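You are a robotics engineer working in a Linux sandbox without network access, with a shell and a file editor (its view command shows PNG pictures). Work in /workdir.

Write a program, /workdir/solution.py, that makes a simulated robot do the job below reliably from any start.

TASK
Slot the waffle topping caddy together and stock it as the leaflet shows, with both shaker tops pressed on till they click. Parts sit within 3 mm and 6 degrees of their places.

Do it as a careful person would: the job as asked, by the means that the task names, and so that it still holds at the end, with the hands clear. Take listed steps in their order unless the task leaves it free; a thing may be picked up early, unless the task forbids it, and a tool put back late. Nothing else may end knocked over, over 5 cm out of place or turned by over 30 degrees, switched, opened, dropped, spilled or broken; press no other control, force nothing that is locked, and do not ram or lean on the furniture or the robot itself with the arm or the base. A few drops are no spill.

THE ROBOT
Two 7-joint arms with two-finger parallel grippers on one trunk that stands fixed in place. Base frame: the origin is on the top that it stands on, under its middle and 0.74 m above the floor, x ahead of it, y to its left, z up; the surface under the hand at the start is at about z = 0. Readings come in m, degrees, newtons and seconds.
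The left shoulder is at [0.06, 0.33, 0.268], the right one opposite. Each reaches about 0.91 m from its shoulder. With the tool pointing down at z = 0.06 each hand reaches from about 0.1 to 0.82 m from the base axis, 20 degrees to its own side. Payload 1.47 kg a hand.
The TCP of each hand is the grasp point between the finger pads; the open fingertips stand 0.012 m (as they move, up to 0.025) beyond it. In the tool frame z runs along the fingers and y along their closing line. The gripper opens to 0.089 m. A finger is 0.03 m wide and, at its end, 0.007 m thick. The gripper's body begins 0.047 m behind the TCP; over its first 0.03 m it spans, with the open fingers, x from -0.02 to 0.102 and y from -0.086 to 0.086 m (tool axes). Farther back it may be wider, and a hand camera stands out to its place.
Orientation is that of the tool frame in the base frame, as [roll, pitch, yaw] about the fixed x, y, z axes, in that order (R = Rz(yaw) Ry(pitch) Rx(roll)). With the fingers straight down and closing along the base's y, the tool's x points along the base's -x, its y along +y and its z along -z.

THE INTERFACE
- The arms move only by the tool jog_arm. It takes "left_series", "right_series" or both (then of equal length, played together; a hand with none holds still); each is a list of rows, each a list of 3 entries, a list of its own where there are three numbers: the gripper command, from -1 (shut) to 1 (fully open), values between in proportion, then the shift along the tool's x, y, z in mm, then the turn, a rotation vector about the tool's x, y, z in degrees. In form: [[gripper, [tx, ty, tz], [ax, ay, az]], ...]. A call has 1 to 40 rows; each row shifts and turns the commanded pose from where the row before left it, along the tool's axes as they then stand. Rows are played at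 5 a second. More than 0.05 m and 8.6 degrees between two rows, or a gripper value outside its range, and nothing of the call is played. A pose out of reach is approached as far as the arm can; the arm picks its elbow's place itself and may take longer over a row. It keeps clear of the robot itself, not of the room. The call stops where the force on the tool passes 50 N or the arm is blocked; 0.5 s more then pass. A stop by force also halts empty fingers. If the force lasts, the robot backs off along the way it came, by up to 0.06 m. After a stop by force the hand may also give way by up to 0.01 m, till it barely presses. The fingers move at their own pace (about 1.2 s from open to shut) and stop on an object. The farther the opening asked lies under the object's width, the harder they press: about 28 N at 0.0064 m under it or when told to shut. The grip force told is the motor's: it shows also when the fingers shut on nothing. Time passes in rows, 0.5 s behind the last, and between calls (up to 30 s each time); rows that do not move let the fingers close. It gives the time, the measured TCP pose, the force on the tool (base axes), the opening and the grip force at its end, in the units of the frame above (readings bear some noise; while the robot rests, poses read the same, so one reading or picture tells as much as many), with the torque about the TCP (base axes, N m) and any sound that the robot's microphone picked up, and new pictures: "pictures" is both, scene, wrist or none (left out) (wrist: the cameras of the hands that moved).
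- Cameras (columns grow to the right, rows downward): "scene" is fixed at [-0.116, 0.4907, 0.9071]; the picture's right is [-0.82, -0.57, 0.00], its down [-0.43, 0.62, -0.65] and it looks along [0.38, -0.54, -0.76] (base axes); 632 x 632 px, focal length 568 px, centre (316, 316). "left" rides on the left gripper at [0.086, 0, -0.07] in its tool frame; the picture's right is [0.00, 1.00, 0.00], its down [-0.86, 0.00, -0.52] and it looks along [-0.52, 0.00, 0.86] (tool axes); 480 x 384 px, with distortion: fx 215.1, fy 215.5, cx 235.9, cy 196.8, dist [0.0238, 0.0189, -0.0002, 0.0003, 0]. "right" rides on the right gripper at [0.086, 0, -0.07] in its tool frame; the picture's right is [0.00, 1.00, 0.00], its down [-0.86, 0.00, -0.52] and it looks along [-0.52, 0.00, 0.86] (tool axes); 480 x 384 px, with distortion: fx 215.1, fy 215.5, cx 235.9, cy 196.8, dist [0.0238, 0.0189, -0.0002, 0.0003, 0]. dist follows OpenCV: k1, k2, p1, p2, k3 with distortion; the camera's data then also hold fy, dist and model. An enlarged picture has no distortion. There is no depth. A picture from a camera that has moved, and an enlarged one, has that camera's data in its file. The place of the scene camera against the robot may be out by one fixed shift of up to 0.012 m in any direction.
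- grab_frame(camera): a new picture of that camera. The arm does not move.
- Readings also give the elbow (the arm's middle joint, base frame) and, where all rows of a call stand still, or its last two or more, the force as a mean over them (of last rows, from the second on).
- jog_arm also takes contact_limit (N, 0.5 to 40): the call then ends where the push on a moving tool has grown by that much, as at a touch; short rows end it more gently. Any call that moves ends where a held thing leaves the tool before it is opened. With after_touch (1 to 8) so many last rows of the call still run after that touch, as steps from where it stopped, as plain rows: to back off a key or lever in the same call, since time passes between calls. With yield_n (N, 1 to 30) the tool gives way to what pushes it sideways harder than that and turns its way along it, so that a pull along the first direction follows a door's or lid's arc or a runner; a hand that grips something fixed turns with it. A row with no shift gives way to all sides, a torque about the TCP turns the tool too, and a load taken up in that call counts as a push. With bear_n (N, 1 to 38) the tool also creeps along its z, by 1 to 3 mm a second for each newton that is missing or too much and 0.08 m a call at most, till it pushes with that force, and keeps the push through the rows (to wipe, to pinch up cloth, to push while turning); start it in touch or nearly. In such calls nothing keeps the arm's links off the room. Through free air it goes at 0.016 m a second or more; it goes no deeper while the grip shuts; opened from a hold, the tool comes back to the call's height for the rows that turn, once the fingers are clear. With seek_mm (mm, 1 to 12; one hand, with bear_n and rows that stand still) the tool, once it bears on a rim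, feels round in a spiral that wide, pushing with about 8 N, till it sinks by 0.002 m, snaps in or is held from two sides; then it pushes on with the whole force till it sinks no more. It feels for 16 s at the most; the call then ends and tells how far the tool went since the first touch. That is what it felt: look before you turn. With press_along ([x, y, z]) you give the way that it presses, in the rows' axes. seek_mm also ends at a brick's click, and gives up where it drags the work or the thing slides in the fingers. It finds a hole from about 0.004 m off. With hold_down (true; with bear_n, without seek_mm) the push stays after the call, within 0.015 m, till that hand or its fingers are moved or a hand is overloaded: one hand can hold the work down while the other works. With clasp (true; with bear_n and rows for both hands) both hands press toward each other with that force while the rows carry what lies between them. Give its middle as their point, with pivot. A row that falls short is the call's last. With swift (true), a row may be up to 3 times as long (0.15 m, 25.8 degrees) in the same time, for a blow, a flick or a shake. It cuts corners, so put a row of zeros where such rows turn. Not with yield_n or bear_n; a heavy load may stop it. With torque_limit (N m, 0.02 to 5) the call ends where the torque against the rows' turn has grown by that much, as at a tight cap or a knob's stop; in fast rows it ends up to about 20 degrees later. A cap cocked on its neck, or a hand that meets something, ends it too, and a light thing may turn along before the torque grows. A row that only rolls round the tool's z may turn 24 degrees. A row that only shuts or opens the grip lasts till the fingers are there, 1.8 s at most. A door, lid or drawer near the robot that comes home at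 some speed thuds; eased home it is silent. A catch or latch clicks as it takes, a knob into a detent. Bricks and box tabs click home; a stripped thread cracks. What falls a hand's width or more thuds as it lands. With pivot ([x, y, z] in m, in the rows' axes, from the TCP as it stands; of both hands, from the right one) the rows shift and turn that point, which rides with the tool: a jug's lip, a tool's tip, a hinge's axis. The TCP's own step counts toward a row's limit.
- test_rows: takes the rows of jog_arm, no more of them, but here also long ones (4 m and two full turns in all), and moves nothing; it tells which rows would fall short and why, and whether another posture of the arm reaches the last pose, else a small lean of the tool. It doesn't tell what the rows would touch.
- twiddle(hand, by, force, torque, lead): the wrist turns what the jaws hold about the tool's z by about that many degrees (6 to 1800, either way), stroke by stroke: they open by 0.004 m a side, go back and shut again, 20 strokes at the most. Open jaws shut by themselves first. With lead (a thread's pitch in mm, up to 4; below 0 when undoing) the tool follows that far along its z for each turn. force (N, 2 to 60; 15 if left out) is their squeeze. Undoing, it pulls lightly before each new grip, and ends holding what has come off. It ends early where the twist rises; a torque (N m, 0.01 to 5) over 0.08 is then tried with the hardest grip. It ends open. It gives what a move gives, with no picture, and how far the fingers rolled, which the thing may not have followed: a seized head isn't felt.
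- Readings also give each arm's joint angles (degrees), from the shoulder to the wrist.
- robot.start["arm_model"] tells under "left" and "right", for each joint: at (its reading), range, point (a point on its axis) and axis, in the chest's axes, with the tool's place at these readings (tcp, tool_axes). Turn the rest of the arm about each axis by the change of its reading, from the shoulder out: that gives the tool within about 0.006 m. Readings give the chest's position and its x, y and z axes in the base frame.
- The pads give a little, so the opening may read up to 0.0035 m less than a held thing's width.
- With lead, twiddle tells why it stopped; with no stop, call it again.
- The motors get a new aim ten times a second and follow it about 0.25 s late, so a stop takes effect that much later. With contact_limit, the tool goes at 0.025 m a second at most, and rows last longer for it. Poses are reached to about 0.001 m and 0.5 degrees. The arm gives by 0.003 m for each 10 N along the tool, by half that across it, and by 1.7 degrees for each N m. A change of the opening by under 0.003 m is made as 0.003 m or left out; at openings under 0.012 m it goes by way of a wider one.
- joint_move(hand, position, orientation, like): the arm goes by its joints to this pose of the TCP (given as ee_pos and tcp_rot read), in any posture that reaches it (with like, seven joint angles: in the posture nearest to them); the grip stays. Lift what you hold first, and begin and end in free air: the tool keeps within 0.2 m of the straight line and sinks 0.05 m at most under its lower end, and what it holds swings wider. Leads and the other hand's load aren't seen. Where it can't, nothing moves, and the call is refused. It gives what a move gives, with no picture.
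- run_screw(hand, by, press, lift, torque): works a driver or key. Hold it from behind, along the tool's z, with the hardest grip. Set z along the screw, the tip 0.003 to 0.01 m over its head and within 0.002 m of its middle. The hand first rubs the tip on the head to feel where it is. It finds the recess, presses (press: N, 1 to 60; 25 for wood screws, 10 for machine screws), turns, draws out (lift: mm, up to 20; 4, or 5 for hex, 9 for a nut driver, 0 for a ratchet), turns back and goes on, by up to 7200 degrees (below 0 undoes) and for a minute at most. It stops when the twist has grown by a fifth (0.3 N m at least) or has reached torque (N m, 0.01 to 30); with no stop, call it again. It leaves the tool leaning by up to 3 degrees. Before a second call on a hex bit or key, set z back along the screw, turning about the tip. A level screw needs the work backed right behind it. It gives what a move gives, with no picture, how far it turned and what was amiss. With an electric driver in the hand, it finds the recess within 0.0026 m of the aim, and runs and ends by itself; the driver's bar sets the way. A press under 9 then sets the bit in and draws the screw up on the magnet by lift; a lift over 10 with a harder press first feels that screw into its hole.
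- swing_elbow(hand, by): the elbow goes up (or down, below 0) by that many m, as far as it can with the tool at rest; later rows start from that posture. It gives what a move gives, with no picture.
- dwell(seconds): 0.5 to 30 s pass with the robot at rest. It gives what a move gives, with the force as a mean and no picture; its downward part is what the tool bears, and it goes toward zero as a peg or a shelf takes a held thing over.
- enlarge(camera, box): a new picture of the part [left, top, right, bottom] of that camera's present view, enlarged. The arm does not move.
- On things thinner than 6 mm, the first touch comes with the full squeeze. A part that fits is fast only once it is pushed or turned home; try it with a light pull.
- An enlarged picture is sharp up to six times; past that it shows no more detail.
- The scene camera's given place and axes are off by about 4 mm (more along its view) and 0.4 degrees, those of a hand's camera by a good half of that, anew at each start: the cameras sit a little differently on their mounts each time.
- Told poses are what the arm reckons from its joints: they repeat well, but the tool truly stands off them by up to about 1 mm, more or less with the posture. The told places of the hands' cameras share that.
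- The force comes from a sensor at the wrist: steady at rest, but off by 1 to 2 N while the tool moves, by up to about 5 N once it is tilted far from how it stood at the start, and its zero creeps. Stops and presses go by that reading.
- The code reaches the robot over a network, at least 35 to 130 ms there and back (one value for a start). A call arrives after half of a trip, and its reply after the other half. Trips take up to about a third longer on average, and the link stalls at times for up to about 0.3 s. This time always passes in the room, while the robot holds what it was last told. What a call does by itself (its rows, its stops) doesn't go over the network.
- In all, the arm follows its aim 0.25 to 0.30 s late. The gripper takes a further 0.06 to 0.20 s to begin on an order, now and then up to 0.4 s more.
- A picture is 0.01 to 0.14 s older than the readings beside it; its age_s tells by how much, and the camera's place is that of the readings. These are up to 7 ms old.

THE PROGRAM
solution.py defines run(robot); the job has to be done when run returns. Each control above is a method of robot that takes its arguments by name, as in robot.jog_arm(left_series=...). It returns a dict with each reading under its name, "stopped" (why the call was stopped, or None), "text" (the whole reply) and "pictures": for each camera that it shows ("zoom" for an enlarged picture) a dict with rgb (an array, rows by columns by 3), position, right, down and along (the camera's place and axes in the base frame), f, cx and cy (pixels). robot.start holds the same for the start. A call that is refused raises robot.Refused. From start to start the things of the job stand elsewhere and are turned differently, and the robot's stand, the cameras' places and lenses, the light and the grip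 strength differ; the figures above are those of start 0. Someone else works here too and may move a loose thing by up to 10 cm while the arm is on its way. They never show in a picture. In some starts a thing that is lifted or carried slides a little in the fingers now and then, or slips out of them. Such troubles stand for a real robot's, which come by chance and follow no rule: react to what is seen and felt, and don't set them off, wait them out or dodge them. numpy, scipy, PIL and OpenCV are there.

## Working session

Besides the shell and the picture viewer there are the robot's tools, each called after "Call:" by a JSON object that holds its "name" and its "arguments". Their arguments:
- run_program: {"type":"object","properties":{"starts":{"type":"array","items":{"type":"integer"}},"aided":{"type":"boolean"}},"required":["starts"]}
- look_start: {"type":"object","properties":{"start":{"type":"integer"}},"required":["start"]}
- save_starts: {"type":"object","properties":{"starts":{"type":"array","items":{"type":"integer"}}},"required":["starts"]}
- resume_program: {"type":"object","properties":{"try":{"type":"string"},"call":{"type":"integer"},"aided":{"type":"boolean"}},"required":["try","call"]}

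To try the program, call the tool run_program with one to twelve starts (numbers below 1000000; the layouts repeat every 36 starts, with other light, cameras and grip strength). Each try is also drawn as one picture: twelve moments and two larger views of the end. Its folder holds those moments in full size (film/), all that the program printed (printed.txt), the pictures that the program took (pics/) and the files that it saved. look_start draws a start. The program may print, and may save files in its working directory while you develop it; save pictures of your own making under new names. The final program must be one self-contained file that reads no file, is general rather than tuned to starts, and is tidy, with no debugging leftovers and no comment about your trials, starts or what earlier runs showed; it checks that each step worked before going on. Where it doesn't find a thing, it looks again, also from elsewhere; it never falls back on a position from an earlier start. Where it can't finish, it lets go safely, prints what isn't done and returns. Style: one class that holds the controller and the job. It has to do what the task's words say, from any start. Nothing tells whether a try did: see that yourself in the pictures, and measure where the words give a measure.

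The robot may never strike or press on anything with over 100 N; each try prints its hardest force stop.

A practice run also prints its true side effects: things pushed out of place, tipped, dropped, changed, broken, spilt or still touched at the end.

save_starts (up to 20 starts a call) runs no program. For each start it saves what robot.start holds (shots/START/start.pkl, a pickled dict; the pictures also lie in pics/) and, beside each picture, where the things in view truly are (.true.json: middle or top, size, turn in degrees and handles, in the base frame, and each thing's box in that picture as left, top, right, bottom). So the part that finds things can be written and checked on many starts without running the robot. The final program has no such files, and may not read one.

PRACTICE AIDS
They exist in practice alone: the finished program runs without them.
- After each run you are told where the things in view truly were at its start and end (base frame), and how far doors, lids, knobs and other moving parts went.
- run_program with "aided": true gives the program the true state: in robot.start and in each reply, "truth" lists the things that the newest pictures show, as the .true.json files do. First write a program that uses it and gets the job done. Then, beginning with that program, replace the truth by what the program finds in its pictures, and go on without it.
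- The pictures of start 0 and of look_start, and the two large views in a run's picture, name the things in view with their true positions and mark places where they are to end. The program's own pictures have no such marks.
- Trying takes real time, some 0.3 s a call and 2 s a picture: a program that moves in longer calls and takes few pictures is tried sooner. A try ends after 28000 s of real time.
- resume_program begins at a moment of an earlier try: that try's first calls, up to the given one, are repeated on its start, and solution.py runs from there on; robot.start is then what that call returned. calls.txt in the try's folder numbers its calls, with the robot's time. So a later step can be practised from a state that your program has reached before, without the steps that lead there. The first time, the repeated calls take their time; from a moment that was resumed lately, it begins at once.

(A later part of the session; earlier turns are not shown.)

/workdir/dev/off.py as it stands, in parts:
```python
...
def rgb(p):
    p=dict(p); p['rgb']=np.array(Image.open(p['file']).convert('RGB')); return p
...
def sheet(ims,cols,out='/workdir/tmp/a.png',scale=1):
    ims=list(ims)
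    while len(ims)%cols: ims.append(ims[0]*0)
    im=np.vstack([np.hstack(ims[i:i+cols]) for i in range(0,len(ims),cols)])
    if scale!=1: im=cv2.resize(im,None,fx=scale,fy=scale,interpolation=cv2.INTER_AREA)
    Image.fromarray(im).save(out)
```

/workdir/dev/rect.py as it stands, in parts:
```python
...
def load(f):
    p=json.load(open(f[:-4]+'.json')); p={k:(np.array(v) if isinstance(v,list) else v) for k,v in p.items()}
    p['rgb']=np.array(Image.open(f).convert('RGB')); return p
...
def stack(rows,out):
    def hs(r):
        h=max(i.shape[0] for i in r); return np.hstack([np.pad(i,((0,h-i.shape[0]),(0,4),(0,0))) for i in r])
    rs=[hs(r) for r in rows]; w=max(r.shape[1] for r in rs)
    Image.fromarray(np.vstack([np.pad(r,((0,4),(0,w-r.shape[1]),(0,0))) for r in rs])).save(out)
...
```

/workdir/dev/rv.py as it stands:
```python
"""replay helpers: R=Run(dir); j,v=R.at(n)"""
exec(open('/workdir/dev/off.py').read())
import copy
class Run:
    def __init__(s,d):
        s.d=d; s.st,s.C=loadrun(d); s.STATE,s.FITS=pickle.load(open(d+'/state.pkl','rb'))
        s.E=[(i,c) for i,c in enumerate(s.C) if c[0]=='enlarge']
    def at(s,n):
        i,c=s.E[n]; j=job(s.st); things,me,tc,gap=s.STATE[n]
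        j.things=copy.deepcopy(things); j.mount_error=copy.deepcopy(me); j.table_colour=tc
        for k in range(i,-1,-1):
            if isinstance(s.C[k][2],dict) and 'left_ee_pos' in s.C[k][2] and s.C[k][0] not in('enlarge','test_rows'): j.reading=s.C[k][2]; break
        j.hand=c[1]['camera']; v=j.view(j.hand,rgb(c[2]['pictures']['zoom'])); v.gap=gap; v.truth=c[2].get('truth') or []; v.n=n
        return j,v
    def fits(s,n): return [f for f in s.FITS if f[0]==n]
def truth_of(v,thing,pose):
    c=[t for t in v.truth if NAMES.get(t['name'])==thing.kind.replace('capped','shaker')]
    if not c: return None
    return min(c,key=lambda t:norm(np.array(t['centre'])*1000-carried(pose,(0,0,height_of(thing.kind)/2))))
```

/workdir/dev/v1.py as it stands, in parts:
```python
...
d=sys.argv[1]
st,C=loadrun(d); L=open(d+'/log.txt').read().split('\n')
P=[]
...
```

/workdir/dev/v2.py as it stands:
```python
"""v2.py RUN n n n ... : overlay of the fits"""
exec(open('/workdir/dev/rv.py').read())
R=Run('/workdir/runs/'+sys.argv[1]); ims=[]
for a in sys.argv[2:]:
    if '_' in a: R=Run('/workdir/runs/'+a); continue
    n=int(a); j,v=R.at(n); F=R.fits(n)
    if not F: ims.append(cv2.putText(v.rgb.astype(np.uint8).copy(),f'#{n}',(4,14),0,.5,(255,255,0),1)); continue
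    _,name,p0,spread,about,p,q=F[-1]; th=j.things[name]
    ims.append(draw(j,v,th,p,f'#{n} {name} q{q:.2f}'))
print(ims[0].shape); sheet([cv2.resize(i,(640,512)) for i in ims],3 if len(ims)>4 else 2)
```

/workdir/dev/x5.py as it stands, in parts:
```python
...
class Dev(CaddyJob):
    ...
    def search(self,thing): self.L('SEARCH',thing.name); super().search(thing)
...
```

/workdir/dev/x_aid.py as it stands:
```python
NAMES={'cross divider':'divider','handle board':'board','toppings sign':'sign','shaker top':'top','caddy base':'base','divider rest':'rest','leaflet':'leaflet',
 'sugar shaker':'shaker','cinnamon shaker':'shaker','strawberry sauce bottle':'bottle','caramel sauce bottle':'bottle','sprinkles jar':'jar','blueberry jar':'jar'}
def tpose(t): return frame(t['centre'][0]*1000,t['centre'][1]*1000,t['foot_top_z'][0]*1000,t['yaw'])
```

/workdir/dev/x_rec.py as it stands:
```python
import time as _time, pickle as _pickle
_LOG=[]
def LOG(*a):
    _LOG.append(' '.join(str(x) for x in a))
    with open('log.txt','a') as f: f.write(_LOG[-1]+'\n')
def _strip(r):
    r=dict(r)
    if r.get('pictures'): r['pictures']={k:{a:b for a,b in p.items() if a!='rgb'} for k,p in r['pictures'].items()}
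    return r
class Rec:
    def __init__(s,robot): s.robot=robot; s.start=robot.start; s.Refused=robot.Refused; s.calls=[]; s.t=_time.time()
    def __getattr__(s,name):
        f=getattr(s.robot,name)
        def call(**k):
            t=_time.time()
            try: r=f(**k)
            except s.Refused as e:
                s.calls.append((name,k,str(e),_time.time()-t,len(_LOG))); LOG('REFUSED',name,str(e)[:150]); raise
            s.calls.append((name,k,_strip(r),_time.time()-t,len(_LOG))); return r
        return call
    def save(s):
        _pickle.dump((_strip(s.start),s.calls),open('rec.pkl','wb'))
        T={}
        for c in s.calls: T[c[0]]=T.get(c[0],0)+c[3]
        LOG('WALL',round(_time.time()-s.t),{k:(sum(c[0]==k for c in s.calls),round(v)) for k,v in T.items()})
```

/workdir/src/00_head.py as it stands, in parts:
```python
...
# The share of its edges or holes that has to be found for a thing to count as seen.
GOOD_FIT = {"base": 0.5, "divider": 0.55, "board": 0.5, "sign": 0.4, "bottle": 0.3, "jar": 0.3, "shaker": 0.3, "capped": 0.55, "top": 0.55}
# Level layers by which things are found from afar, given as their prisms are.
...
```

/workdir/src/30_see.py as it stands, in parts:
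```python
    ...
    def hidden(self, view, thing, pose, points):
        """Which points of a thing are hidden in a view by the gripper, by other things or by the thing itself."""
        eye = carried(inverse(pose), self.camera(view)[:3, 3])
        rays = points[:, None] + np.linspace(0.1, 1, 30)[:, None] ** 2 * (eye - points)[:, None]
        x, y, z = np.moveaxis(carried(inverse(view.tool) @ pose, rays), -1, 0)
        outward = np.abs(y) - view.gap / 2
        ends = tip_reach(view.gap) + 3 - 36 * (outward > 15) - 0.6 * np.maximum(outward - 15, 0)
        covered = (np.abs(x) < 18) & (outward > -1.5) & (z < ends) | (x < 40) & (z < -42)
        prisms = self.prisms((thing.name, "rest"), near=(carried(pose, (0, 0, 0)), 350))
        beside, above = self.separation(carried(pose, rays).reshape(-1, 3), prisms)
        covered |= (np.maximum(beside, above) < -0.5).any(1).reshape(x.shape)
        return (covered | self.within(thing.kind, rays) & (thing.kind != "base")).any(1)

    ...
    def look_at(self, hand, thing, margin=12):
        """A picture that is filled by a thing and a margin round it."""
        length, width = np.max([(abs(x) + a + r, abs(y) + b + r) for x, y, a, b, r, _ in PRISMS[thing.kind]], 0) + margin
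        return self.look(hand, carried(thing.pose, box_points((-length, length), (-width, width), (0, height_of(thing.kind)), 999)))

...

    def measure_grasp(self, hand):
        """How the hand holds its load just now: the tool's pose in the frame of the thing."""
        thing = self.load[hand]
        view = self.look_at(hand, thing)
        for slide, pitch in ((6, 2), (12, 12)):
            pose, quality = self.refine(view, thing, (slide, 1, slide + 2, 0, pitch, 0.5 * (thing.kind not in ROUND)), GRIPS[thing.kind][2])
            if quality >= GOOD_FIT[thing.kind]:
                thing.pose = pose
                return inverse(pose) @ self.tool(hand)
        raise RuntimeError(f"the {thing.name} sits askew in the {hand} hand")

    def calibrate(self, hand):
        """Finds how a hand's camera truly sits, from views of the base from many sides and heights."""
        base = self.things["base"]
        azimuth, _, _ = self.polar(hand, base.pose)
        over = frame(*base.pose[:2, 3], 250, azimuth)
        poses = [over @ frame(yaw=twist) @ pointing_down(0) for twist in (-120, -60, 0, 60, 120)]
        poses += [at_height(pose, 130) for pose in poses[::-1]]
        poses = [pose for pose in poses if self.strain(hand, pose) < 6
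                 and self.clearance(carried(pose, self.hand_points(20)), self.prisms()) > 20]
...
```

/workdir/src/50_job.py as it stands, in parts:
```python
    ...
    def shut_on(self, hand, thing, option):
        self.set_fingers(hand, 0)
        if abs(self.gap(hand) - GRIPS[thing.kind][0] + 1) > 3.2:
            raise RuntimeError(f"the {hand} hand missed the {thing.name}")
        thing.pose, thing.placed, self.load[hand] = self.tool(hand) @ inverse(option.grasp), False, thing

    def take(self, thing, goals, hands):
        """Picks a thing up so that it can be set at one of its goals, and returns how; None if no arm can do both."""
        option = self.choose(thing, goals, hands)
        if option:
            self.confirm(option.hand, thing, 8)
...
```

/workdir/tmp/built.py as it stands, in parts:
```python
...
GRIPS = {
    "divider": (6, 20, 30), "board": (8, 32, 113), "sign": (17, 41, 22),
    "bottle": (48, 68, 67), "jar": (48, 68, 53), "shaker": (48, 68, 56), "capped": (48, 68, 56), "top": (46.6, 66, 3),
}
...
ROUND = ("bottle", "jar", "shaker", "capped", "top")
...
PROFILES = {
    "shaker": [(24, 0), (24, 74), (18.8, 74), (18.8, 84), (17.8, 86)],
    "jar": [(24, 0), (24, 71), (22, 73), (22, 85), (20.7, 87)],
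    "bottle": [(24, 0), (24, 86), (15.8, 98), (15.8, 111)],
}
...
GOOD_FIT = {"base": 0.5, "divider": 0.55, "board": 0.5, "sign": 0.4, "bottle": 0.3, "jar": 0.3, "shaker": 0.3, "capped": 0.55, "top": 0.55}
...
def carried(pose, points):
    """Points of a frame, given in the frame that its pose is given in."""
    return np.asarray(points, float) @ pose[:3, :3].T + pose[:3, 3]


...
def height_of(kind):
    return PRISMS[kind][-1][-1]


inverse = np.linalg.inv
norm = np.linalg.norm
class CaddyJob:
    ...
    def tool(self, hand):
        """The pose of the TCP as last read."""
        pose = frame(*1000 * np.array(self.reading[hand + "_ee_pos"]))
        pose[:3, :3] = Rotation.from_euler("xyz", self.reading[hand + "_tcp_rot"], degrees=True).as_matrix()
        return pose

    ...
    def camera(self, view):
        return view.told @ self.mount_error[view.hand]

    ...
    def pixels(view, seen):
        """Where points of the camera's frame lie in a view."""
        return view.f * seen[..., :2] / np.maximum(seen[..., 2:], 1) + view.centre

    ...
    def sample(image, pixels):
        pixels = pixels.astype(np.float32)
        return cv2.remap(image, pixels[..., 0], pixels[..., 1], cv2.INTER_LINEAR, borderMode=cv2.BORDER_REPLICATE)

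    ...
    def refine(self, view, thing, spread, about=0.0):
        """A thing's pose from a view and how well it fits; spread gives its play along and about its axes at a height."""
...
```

View /workdir/tmp/a.png

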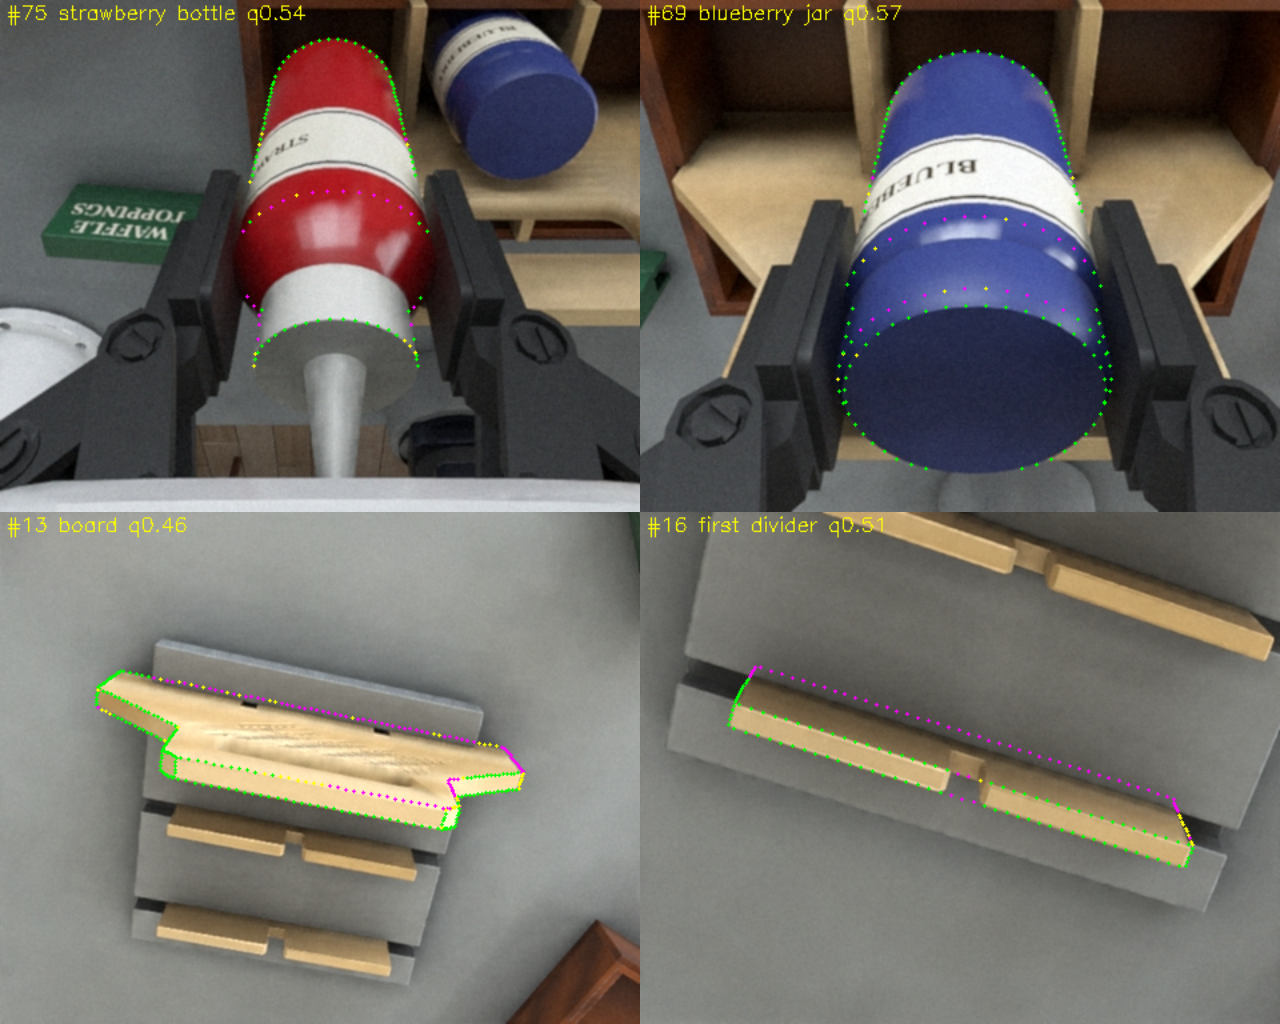

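```bash
cd /workdir && cat > dev/ring.py <<'EOF'
exec(open('/workdir/dev/rv.py').read())
def hough(j,v,pose,H):
    cam=j.camera(v); eye=carried(inverse(pose),cam[:3,3]); a0=np.arctan2(eye[1],eye[0])
    rs=np.arange(8,26.01,.1); zs=np.arange(-3,H+3,.2); a=a0+np.radians(np.arange(-60,61,4))
    R,Z,A=np.meshgrid(rs,zs,a,indexing='ij')
    T=inverse(cam)@pose
    def px(A): return j.pixels(v,carried(T,np.stack([R*np.cos(A),R*np.sin(A),Z],-1)))
    p=px(A); t=px(A+.01)-p; t/=norm(t,axis=-1,keepdims=True); n=t[...,::-1]*(1,-1)
    im=cv2.GaussianBlur(v.rgb,(0,0),.7); sh=p.shape
    f=lambda q: j.sample(im,q.reshape(sh[0],-1,2)).reshape(*sh[:3],3)
    g=norm(f(p+.7*n)-f(p-.7*n),axis=-1)
    return rs,zs,np.mean(g**2/(g**2+12**2),-1)
R=Run('/workdir/runs/'+sys.argv[1]); out=[]
for a in sys.argv[2:]:
    if '_' in a: R=Run('/workdir/runs/'+a); continue
    n=int(a); j,v=R.at(n); _,name,p0,spread,about,p,q=R.fits(n)[0]; th=j.things[name]
    rs,zs,h=hough(j,v,p0 if about else p,height_of(th.kind))
    from scipy.ndimage import maximum_filter
    pk=np.argwhere((h==maximum_filter(h,(41,9)))&(h>.45))
    print(n,name,'held' if about else 'see',sorted([(round(float(zs[b]),1),round(float(rs[a]),1),round(float(h[a,b]),2)) for a,b in pk]))
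EOF
python dev/ring.py 019_start0 75 81 87 93 74 80 86 69 68 67
```

```text
75 strawberry bottle held [(1.2, 23.1, 0.95), (23.6, 8.3, 0.92), (25.2, 9.1, 0.93), (28.0, 10.9, 0.91), (31.6, 12.8, 0.89), (35.6, 15.1, 0.86), (37.8, 16.4, 0.88), (39.2, 17.4, 0.88), (40.8, 18.2, 0.89), (51.2, 23.4, 0.99), (54.4, 8.6, 0.93), (55.4, 23.7, 0.95), (57.2, 10.5, 0.94), (59.0, 12.0, 0.93), (62.6, 14.5, 0.91), (64.6, 15.9, 0.91), (65.8, 16.9, 0.91), (70.2, 19.9, 0.95), (72.4, 8.2, 0.7), (74.0, 21.7, 0.95), (77.4, 22.9, 0.98), (86.0, 8.0, 0.49), (89.6, 11.6, 0.49), (91.6, 9.1, 0.81), (93.8, 11.5, 0.89), (97.8, 15.4, 0.98), (104.8, 8.9, 0.77), (109.4, 14.9, 0.95), (111.6, 8.0, 0.54), (129.6, 8.0, 0.48), (132.2, 14.6, 0.45)]
81 strawberry bottle held [(3.8, 23.1, 0.96), (25.8, 8.1, 0.93), (28.4, 9.9, 0.93), (30.8, 11.5, 0.92), (38.8, 16.1, 0.89), (46.4, 20.2, 0.94), (52.6, 23.2, 0.99), (56.4, 8.6, 0.95), (58.6, 10.5, 0.95), (61.6, 12.9, 0.94), (64.4, 15.0, 0.92), (65.4, 15.7, 0.93), (71.6, 19.8, 0.96), (73.4, 8.0, 0.72), (75.0, 21.5, 0.96), (78.4, 22.7, 0.98), (87.2, 8.0, 0.5), (91.2, 12.0, 0.5), (98.6, 15.1, 0.98), (105.8, 8.7, 0.77), (110.6, 15.0, 0.97), (112.6, 8.0, 0.54), (129.8, 8.2, 0.49), (132.4, 14.8, 0.46)]
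87 strawberry bottle held [(1.2, 23.4, 0.95), (23.0, 9.1, 0.92), (24.4, 9.6, 0.92), (27.6, 11.7, 0.89), (29.8, 12.9, 0.89), (31.6, 13.9, 0.86), (33.6, 15.2, 0.87), (37.2, 17.1, 0.88), (39.0, 18.1, 0.88), (50.0, 23.6, 0.98), (53.2, 8.9, 0.94), (55.2, 10.2, 0.94), (57.0, 11.8, 0.94), (59.0, 13.3, 0.93), (61.2, 14.9, 0.92), (67.8, 19.6, 0.95), (69.4, 20.5, 0.95), (71.0, 8.4, 0.72), (72.8, 22.0, 0.96), (76.0, 23.1, 0.98), (85.4, 8.1, 0.5), (89.4, 12.1, 0.5), (90.0, 8.6, 0.82), (97.0, 15.6, 0.98), (108.8, 15.2, 0.97), (111.0, 8.0, 0.54), (129.6, 8.1, 0.47)]
93 strawberry bottle held [(2.0, 23.5, 0.96), (22.8, 8.0, 0.93), (25.2, 9.6, 0.94), (32.6, 13.8, 0.89), (34.4, 14.9, 0.88), (37.2, 16.4, 0.88), (40.4, 18.4, 0.91), (42.2, 19.3, 0.92), (51.0, 23.6, 0.99), (54.2, 8.6, 0.96), (55.8, 9.9, 0.96), (60.8, 13.9, 0.93), (61.8, 14.6, 0.93), (63.2, 15.6, 0.93), (68.0, 18.7, 0.95), (70.0, 20.3, 0.95), (71.8, 8.1, 0.75), (72.6, 21.1, 0.97), (77.0, 23.0, 0.99), (86.0, 8.0, 0.52), (90.2, 12.1, 0.52), (90.6, 8.1, 0.81), (97.8, 15.5, 0.99), (109.6, 15.1, 0.98), (111.8, 8.0, 0.56), (129.8, 8.2, 0.47), (132.4, 14.8, 0.45)]
74 strawberry bottle see [(1.8, 8.0, 0.87), (5.0, 23.7, 0.59), (8.8, 10.3, 0.82), (16.2, 12.7, 0.78), (18.2, 13.3, 0.78), (29.2, 17.0, 0.8), (32.4, 17.9, 0.82), (33.6, 8.0, 0.83), (40.8, 10.8, 0.79), (49.8, 14.2, 0.73), (51.6, 23.7, 0.98), (51.8, 15.0, 0.74), (58.8, 24.7, 0.93), (70.2, 8.0, 0.56), (71.2, 22.2, 0.9), (79.6, 23.8, 0.98), (82.4, 8.2, 0.66), (84.4, 9.1, 0.66), (100.0, 16.3, 0.96), (113.0, 16.8, 0.59), (114.0, 23.1, 0.47)]
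80 strawberry bottle see [(-3.0, 16.4, 0.49), (-2.8, 11.5, 0.7), (0.8, 17.4, 0.49), (3.4, 8.0, 0.9), (7.2, 13.1, 0.76), (10.2, 10.3, 0.86), (18.2, 16.6, 0.81), (19.6, 13.5, 0.81), (20.0, 17.0, 0.81), (23.4, 14.8, 0.79), (23.4, 18.2, 0.81), (25.4, 18.7, 0.8), (26.0, 15.7, 0.8), (28.8, 16.6, 0.8), (29.8, 20.4, 0.8), (32.0, 17.7, 0.82), (34.2, 8.0, 0.88), (36.6, 22.5, 0.82), (43.0, 11.5, 0.81), (44.8, 24.8, 0.85), (46.0, 12.5, 0.79), (52.8, 24.0, 0.99), (53.2, 15.4, 0.77), (54.6, 15.9, 0.77), (59.6, 17.9, 0.8), (59.8, 25.0, 0.95), (69.0, 25.1, 0.5), (69.6, 8.0, 0.82), (70.0, 25.5, 0.5), (73.4, 23.0, 0.94), (79.2, 23.7, 0.98), (83.2, 25.0, 0.97), (96.6, 8.0, 0.53), (99.4, 16.0, 0.96), (101.4, 10.8, 0.57), (111.0, 15.8, 0.85), (112.8, 22.6, 0.52), (114.6, 8.0, 0.57), (115.0, 23.8, 0.5), (118.8, 19.9, 0.56), (119.0, 25.8, 0.46)]
86 strawberry bottle see [(3.0, 8.0, 0.89), (8.6, 13.4, 0.72), (13.6, 11.6, 0.82), (20.4, 13.9, 0.8), (21.0, 17.5, 0.78), (23.4, 18.2, 0.79), (23.8, 15.0, 0.8), (25.0, 15.2, 0.8), (25.6, 18.8, 0.79), (27.6, 19.4, 0.79), (28.6, 16.6, 0.81), (33.2, 18.0, 0.84), (34.0, 8.0, 0.85), (35.2, 18.7, 0.85), (36.0, 22.1, 0.79), (39.8, 23.3, 0.79), (43.2, 11.5, 0.78), (44.8, 12.1, 0.78), (45.0, 24.7, 0.81), (46.6, 12.8, 0.78), (51.6, 14.8, 0.76), (52.8, 24.0, 0.99), (53.6, 15.5, 0.77), (55.6, 16.3, 0.77), (59.6, 24.9, 0.96), (67.8, 24.9, 0.47), (70.0, 8.2, 0.83), (71.2, 25.6, 0.49), (79.6, 23.8, 0.98), (96.6, 8.1, 0.54), (99.4, 16.0, 0.96), (99.6, 9.8, 0.55), (110.4, 15.5, 0.84), (112.6, 22.4, 0.5), (114.6, 8.0, 0.57), (116.0, 24.2, 0.5), (118.8, 19.8, 0.54)]
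69 blueberry jar held [(2.8, 23.9, 0.97), (16.6, 8.0, 0.89), (20.4, 10.1, 0.85), (27.2, 14.3, 0.78), (29.0, 8.0, 0.54), (30.0, 16.0, 0.8), (31.6, 16.9, 0.79), (34.4, 11.9, 0.5), (37.0, 13.5, 0.47), (37.0, 20.1, 0.86), (38.6, 14.4, 0.47), (42.4, 8.0, 0.94), (43.0, 17.6, 0.46), (44.2, 18.4, 0.46), (44.2, 24.1, 0.98), (46.2, 19.6, 0.48), (47.4, 24.3, 0.96), (48.4, 20.6, 0.46), (50.6, 14.3, 0.83), (50.6, 22.3, 0.46), (51.2, 8.0, 0.75), (53.0, 16.0, 0.83), (53.4, 24.3, 0.51), (56.2, 8.0, 0.57), (58.2, 24.4, 0.53), (60.8, 21.8, 0.96), (62.2, 16.3, 0.48), (64.0, 23.1, 0.95), (66.0, 23.8, 0.97), (68.2, 21.1, 0.45), (73.0, 22.2, 0.62), (73.8, 8.0, 0.57), (77.6, 12.0, 0.54), (85.4, 20.2, 0.76)]
68 blueberry jar see [(5.2, 8.0, 0.82), (11.0, 10.4, 0.77), (14.4, 11.9, 0.76), (16.0, 12.5, 0.77), (19.0, 8.2, 0.48), (23.0, 15.5, 0.75), (23.6, 10.6, 0.45), (25.4, 16.5, 0.75), (25.8, 11.6, 0.47), (29.2, 10.4, 0.51), (31.4, 8.0, 0.84), (31.8, 19.2, 0.82), (36.2, 10.4, 0.78), (43.2, 23.6, 0.96), (46.0, 15.1, 0.73), (48.0, 24.2, 0.93), (52.6, 18.4, 0.73), (66.2, 8.1, 0.47), (67.0, 23.8, 0.98), (67.8, 9.1, 0.47), (68.8, 9.7, 0.47), (71.6, 11.4, 0.45), (74.0, 13.0, 0.46), (87.4, 21.0, 0.77)]
67 blueberry jar see [(-0.6, 8.0, 0.81), (9.2, 11.7, 0.73), (12.2, 8.0, 0.46), (13.2, 13.0, 0.72), (13.6, 8.0, 0.47), (15.6, 14.0, 0.72), (24.4, 17.3, 0.75), (26.0, 17.8, 0.76), (26.2, 8.0, 0.75), (30.4, 9.8, 0.71), (33.6, 11.0, 0.68), (37.0, 12.6, 0.67), (38.6, 13.3, 0.66), (42.8, 23.6, 0.96), (44.6, 16.0, 0.66), (48.0, 24.3, 0.92), (49.4, 17.8, 0.68), (67.4, 24.0, 0.97), (86.6, 20.7, 0.73)]
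```

```bash
cd /workdir && cat > dev/sil.py <<'EOF'
exec(open('/workdir/dev/rv.py').read())
def sil(j,v,pose,zs):
    cam=j.camera(v); eye=carried(inverse(pose),cam[:3,3]); a0=np.arctan2(eye[1],eye[0]); D=norm(eye[:2]); T=inverse(cam)@pose
    im=cv2.GaussianBlur(v.rgb**2,(0,0),.5); out=[]
    for z in zs:
        row=[]
        for s in (1,-1):
            rs=np.arange(*RR,.05); A=a0+s*np.arccos(rs/D)
            P=np.stack([np.c_[rs*np.cos(A),rs*np.sin(A),0*rs+z+dz] for dz in np.arange(-2,2.1,.5)])
            pr=j.sample(im,j.pixels(v,carried(T,P))).mean(0); g=norm(pr[8:]-pr[:-8],axis=1); row.append(rs[4+g.argmax()])
        out.append((z,round(float(np.mean(row)),2)))
    return out
R=Run('/workdir/runs/'+sys.argv[1])
for a in sys.argv[2:]:
    if '_' in a: R=Run('/workdir/runs/'+a); continue
    n=int(a); j,v=R.at(n); _,name,p0,spread,about,p,q=R.fits(n)[0]; th=j.things[name]
    RR=(22,26); print(n,name,'held' if about else 'see',round(v.gap,1),sil(j,v,p0 if about else p,[6,14,22,30,38,46,60,70]))
    if th.kind=='bottle': RR=(13,18); print('   ',sil(j,v,p0 if about else p,[101,104,107]))
EOF
python dev/sil.py 019_start0 75 81 87 93 74 80 69 68; python - <<'EOF'
exec(open('/workdir/dev/rv.py').read())
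R=Run('/workdir/runs/019_start0'); j,v=R.at(75); j2,v2=R.at(74)
sheet([cv2.resize(x.rgb.astype(np.uint8)[:384,100:380],None,fx=2.5,fy=2.5,interpolation=cv2.INTER_CUBIC) for x in (v,v2)],2)
EOF
```

```text
75 strawberry bottle held 46.4 [(6, 23.18), (14, 23.28), (22, 23.2), (30, 23.25), (38, 22.93), (46, 22.93), (60, 22.88), (70, 23.58)]
    [(101, 14.8), (104, 14.78), (107, 14.48)]
81 strawberry bottle held 46.4 [(6, 23.05), (14, 23.08), (22, 23.13), (30, 23.05), (38, 23.33), (46, 22.6), (60, 22.68), (70, 23.45)]
    [(101, 15.25), (104, 14.7), (107, 14.28)]
87 strawberry bottle held 46.4 [(6, 23.4), (14, 23.4), (22, 23.53), (30, 23.4), (38, 22.2), (46, 23.28), (60, 23.3), (70, 23.68)]
    [(101, 14.25), (104, 15.43), (107, 15.73)]
93 strawberry bottle held 46.1 [(6, 23.3), (14, 23.25), (22, 23.38), (30, 23.3), (38, 22.2), (46, 23.13), (60, 23.15), (70, 23.53)]
    [(101, 15.03), (104, 15.05), (107, 14.53)]
74 strawberry bottle see 68.0 [(6, 23.88), (14, 23.75), (22, 23.75), (30, 22.2), (38, 22.95), (46, 23.65), (60, 23.13), (70, 23.78)]
    [(101, 15.9), (104, 15.88), (107, 15.9)]
80 strawberry bottle see 54.1 [(6, 23.35), (14, 22.2), (22, 23.23), (30, 22.2), (38, 22.95), (46, 23.7), (60, 23.93), (70, 24.08)]
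    [(101, 15.85), (104, 15.88), (107, 15.9)]
69 blueberry jar held 47.9 [(6, 23.95), (14, 23.73), (22, 23.78), (30, 22.25), (38, 23.35), (46, 24.05), (60, 24.18), (70, 22.3)]
68 blueberry jar see 68.0 [(6, 23.95), (14, 23.15), (22, 22.68), (30, 22.45), (38, 23.55), (46, 23.45), (60, 23.48), (70, 23.78)]
```

View /workdir/tmp/a.png

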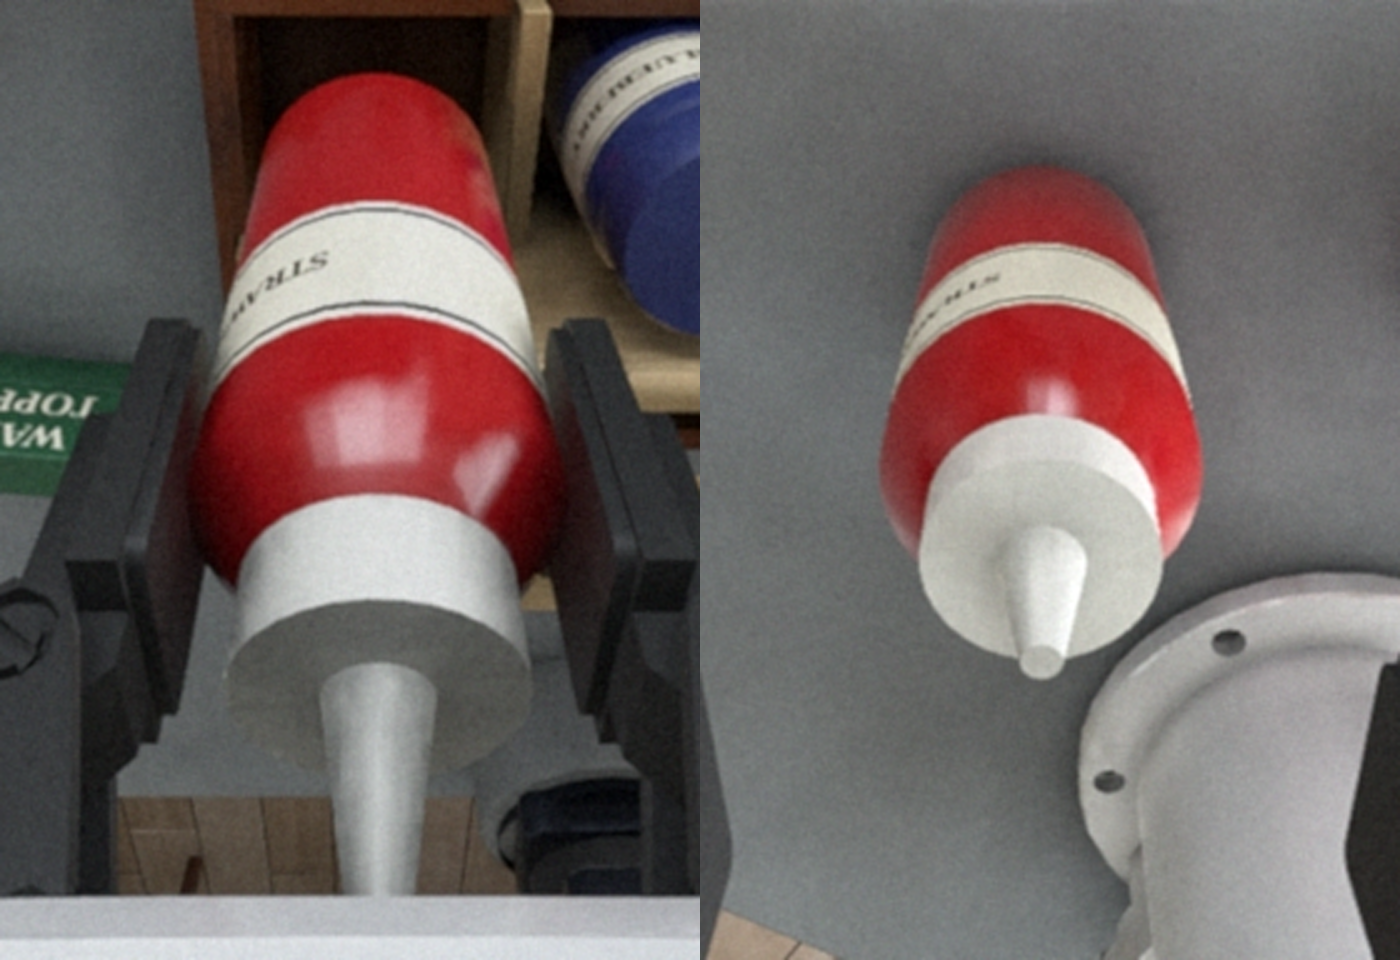

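```bash
cd /workdir && cat > dev/t7.py <<'EOF'
exec(open('/workdir/dev/rv.py').read())
R=Run('/workdir/runs/019_start0')
for sx,sy in ((1,1),(1,46.4/48),(48/46.4,46.4/48),(1.015,46.4/48)):
    o=[]
    for n in (75,81,87,93,99,105,111):
        j,v=R.at(n); _,name,p0,spread,about,p,q=R.fits(n)[0]; th=j.things[name]; th.pose=p0@np.diag([sx,sy,1,1])
        p,q=j.refine(v,th,spread,about); d=inverse(th.pose)@p; o.append([*d[:3,3],d[0,2]*57.3,q])
    print(sx,sy); print(np.array(o).T)
EOF
python dev/t7.py
```

```text
1 1
[[-2.8  -3.48 -2.47 -2.42 -2.8  -2.08 -2.79]
 [-0.04  0.07  0.15 -0.05 -0.21 -0.12  0.03]
 [-2.77 -2.07 -2.96 -2.4  -3.2  -2.83 -8.79]
 [ 0.08  0.09  0.34  0.1   0.18 -0.18  0.79]
 [ 0.54  0.57  0.57  0.58  0.58  0.56  0.53]]
1 0.9666666666666667
[[-1.79 -1.92 -1.19 -1.1  -1.53 -0.63 -1.58]
 [ 0.04  0.2   0.22  0.05 -0.11  0.    0.13]
 [-0.78  2.01 -0.1   0.59 -0.38  0.81 -6.34]
 [ 0.85  1.88  1.5   1.34  1.33  1.37  1.62]
 [ 0.5   0.56  0.5   0.53  0.54  0.52  0.51]]
1.0344827586206897 0.9666666666666667
[[-2.36 -2.48 -1.36 -1.37 -1.85 -1.13 -1.93]
 [ 0.08  0.18  0.31  0.1  -0.07  0.06  0.14]
 [-0.42  2.05  1.78  2.12  0.96  1.56 -5.24]
 [ 1.09  1.92  2.37  2.08  1.97  1.76  2.08]
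 [ 0.48  0.55  0.53  0.54  0.54  0.52  0.5 ]]
1.015 0.9666666666666667
[[-2.05 -2.15 -1.11 -1.22 -1.61 -0.82 -1.67]
 [ 0.06  0.18  0.3   0.1  -0.07  0.05  0.12]
 [-0.65  2.1   1.42  1.42  0.55  1.34 -5.53]
 [ 0.94  1.93  2.19  1.75  1.77  1.63  1.94]
 [ 0.49  0.56  0.53  0.52  0.54  0.53  0.51]]
```

```bash
cd /workdir && ls runs/019_start0 runs/019_start0/film && python - <<'EOF'
import re
p='/workdir/src/30_see.py'; s=open(p).read()
s=s.replace('''        covered = (np.abs(x) < 18) & (outward > -1.5) & (z < ends) | (x < 40) & (z < -42)
''','''        covered = (np.abs(x) < 18) & (outward > -1.5) & (z < ends) | (x < 40) & (z < -42)
        covered |= (carried(pose, rays)[..., 2] < height_of("rest")) & (thing.colour == "wood")
''')
old=s[s.index('    def measure_grasp'):s.index('    def calibrate')]
new='''    def see_load(self, hand):
        """The pose in which a hand's camera sees its load, or None."""
        thing = self.load[hand]
        view = self.look_at(hand, thing)
        for slide, pitch in ((6, 2), (12, 12)):
            pose, quality = self.refine(view, thing, (slide, 1, slide + 2, 0, pitch, 0.5 * (thing.kind not in ROUND)), GRIPS[thing.kind][2])
            if quality >= GOOD_FIT[thing.kind]:
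                return pose
        return None

    def measure_grasp(self, hand):
        """How the hand holds its load just now: the tool's pose in the frame of the thing."""
        thing, pose = self.load[hand], self.see_load(hand)
        if pose is None:
            raise RuntimeError(f"the {thing.name} sits askew in the {hand} hand")
        thing.pose = pose @ inverse(thing.distortion)
        return inverse(thing.pose) @ self.tool(hand)

'''
s=s.replace(old,new); open(p,'w').write(s)
p='/workdir/src/50_job.py'; s=open(p).read()
s=s.replace('''False, thing

''','''False, thing
        # A squeezed container looks displaced; by how much is seen while it still stands.
        seen = self.see_load(hand) if thing.kind in PROFILES else None
        thing.distortion = np.eye(4) if seen is None else inverse(thing.pose) @ seen

''')
open(p,'w').write(s)
EOF
cat > dev/sm.py <<'EOF'
"""sm.py RUNPREFIX : compact summary"""
import sys,glob,re,ast,numpy as np
def end(T):
    b=[t for t in T if t['name']=='caddy base']
    if not b: return 'no base'
    b=b[0]; a=np.radians(b['yaw']); Rm=np.array([[np.cos(a),np.sin(a)],[-np.sin(a),np.cos(a)]]); o=[]
    W={'strawberry':[(-65,31.3)],'blueberry':[(0,31.3)],'caramel':[(65,31.3)],'sugar':[(-65,-31.3)],'sprinkles':[(0,-31.3)],'cinnamon':[(65,-31.3)],'shaker':[(-65,-31.3),(65,-31.3)],'cross':[(-32.5,0),(32.5,0)],'handle':[(0,0)],'toppings':[(0,0)]}
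    for t in T:
        k=t['name'].split()[0]
        if k in W:
            p=Rm@(np.array(t['centre'][:2])-b['centre'][:2])*1000; e=min((p-w for w in W[k]),key=np.linalg.norm)
            o.append(f"{k[:4]} {e[0]:.1f},{e[1]:.1f} z{t['foot_top_z'][0]*1000:.0f}"+(f" T{t['tilt']}" if t['tilt'] else '')+('!!' if np.linalg.norm(e)>2.4 else ''))
    return ' | '.join(o)
for d in sorted(glob.glob('/workdir/runs/'+sys.argv[1]+'*')):
    try: L=open(d+'/log.txt').read().split('\n')
    except Exception: print(d,'no log'); continue
    print('==',d.split('/')[-1],'done',sum(' DONE ' in l for l in L),'taps',sum('lower 8.5 3 STOP' in l or 'lower 12 3 STOP' in l for l in L),[l.split()[0] for l in L if l[:1].isdigit()][-1],'s',[l.split()[1] for l in L if l.startswith('WALL')])
    last=None
    for l in L:
        if re.search('TROUBLE|SEARCH|Stopped|Error|thud|CAL \w+ False',l) and not l.startswith('PRINT trouble'):
            l=l.replace('RuntimeError: ','')
            if l.split(' ',1)[-1]!=last: print('  ',l[:130])
            last=l.split(' ',1)[-1]
        if l.startswith('END'): print('  ',end(ast.literal_eval(l[4:])))
EOF
python dev/build.py x_rec.py x_aid.py x5.py && python - <<'EOF'
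exec(open('/workdir/dev/rv.py').read())
for d,ns in (('019_start38',(13,14,16,17,18,19)),('019_start39',(13,14,15,17))):
    R=Run('/workdir/runs/'+d)
    for n in ns:
        j,v=R.at(n); _,name,p0,spread,about,p,q=R.fits(n)[0]; th=j.things[name]; th.pose=p0
        print(d,n,name,round(q,2),round(j.refine(v,th,spread,about)[1],2))
EOF
```

```text
runs/019_start0:
calls.txt
film
film.png
log.txt
pics
printed.txt
rec.pkl
solution.py
state.pkl

runs/019_start0/film:
00_0s.png
01_22s.png
02_60s.png
03_89s.png
04_119s.png
05_155s.png
06_209s.png
07_259s.png
08_321s.png
09_396s.png
10_517s.png
11_612s.png
1342 lines
019_start38 13 board 0.46 0.57
019_start38 14 board 0.02 0.03
019_start38 16 first divider 0.51 0.73
019_start38 17 first divider 0.32 0.21
019_start38 18 first divider 0.33 0.27
019_start38 19 first divider 0.23 0.33
019_start39 13 board 0.57 0.61
019_start39 14 first divider 0.51 0.72
019_start39 15 first divider 0.1 0.08
019_start39 17 first divider 0.35 0.38
```

```bash
cd /workdir && sed -i 's/"divider": 0.55, "board": 0.5, "sign"/"divider": 0.5, "board": 0.42, "sign"/' src/00_head.py && python dev/build.py x_rec.py x_aid.py x5.py
```

```text
1342 lines
```

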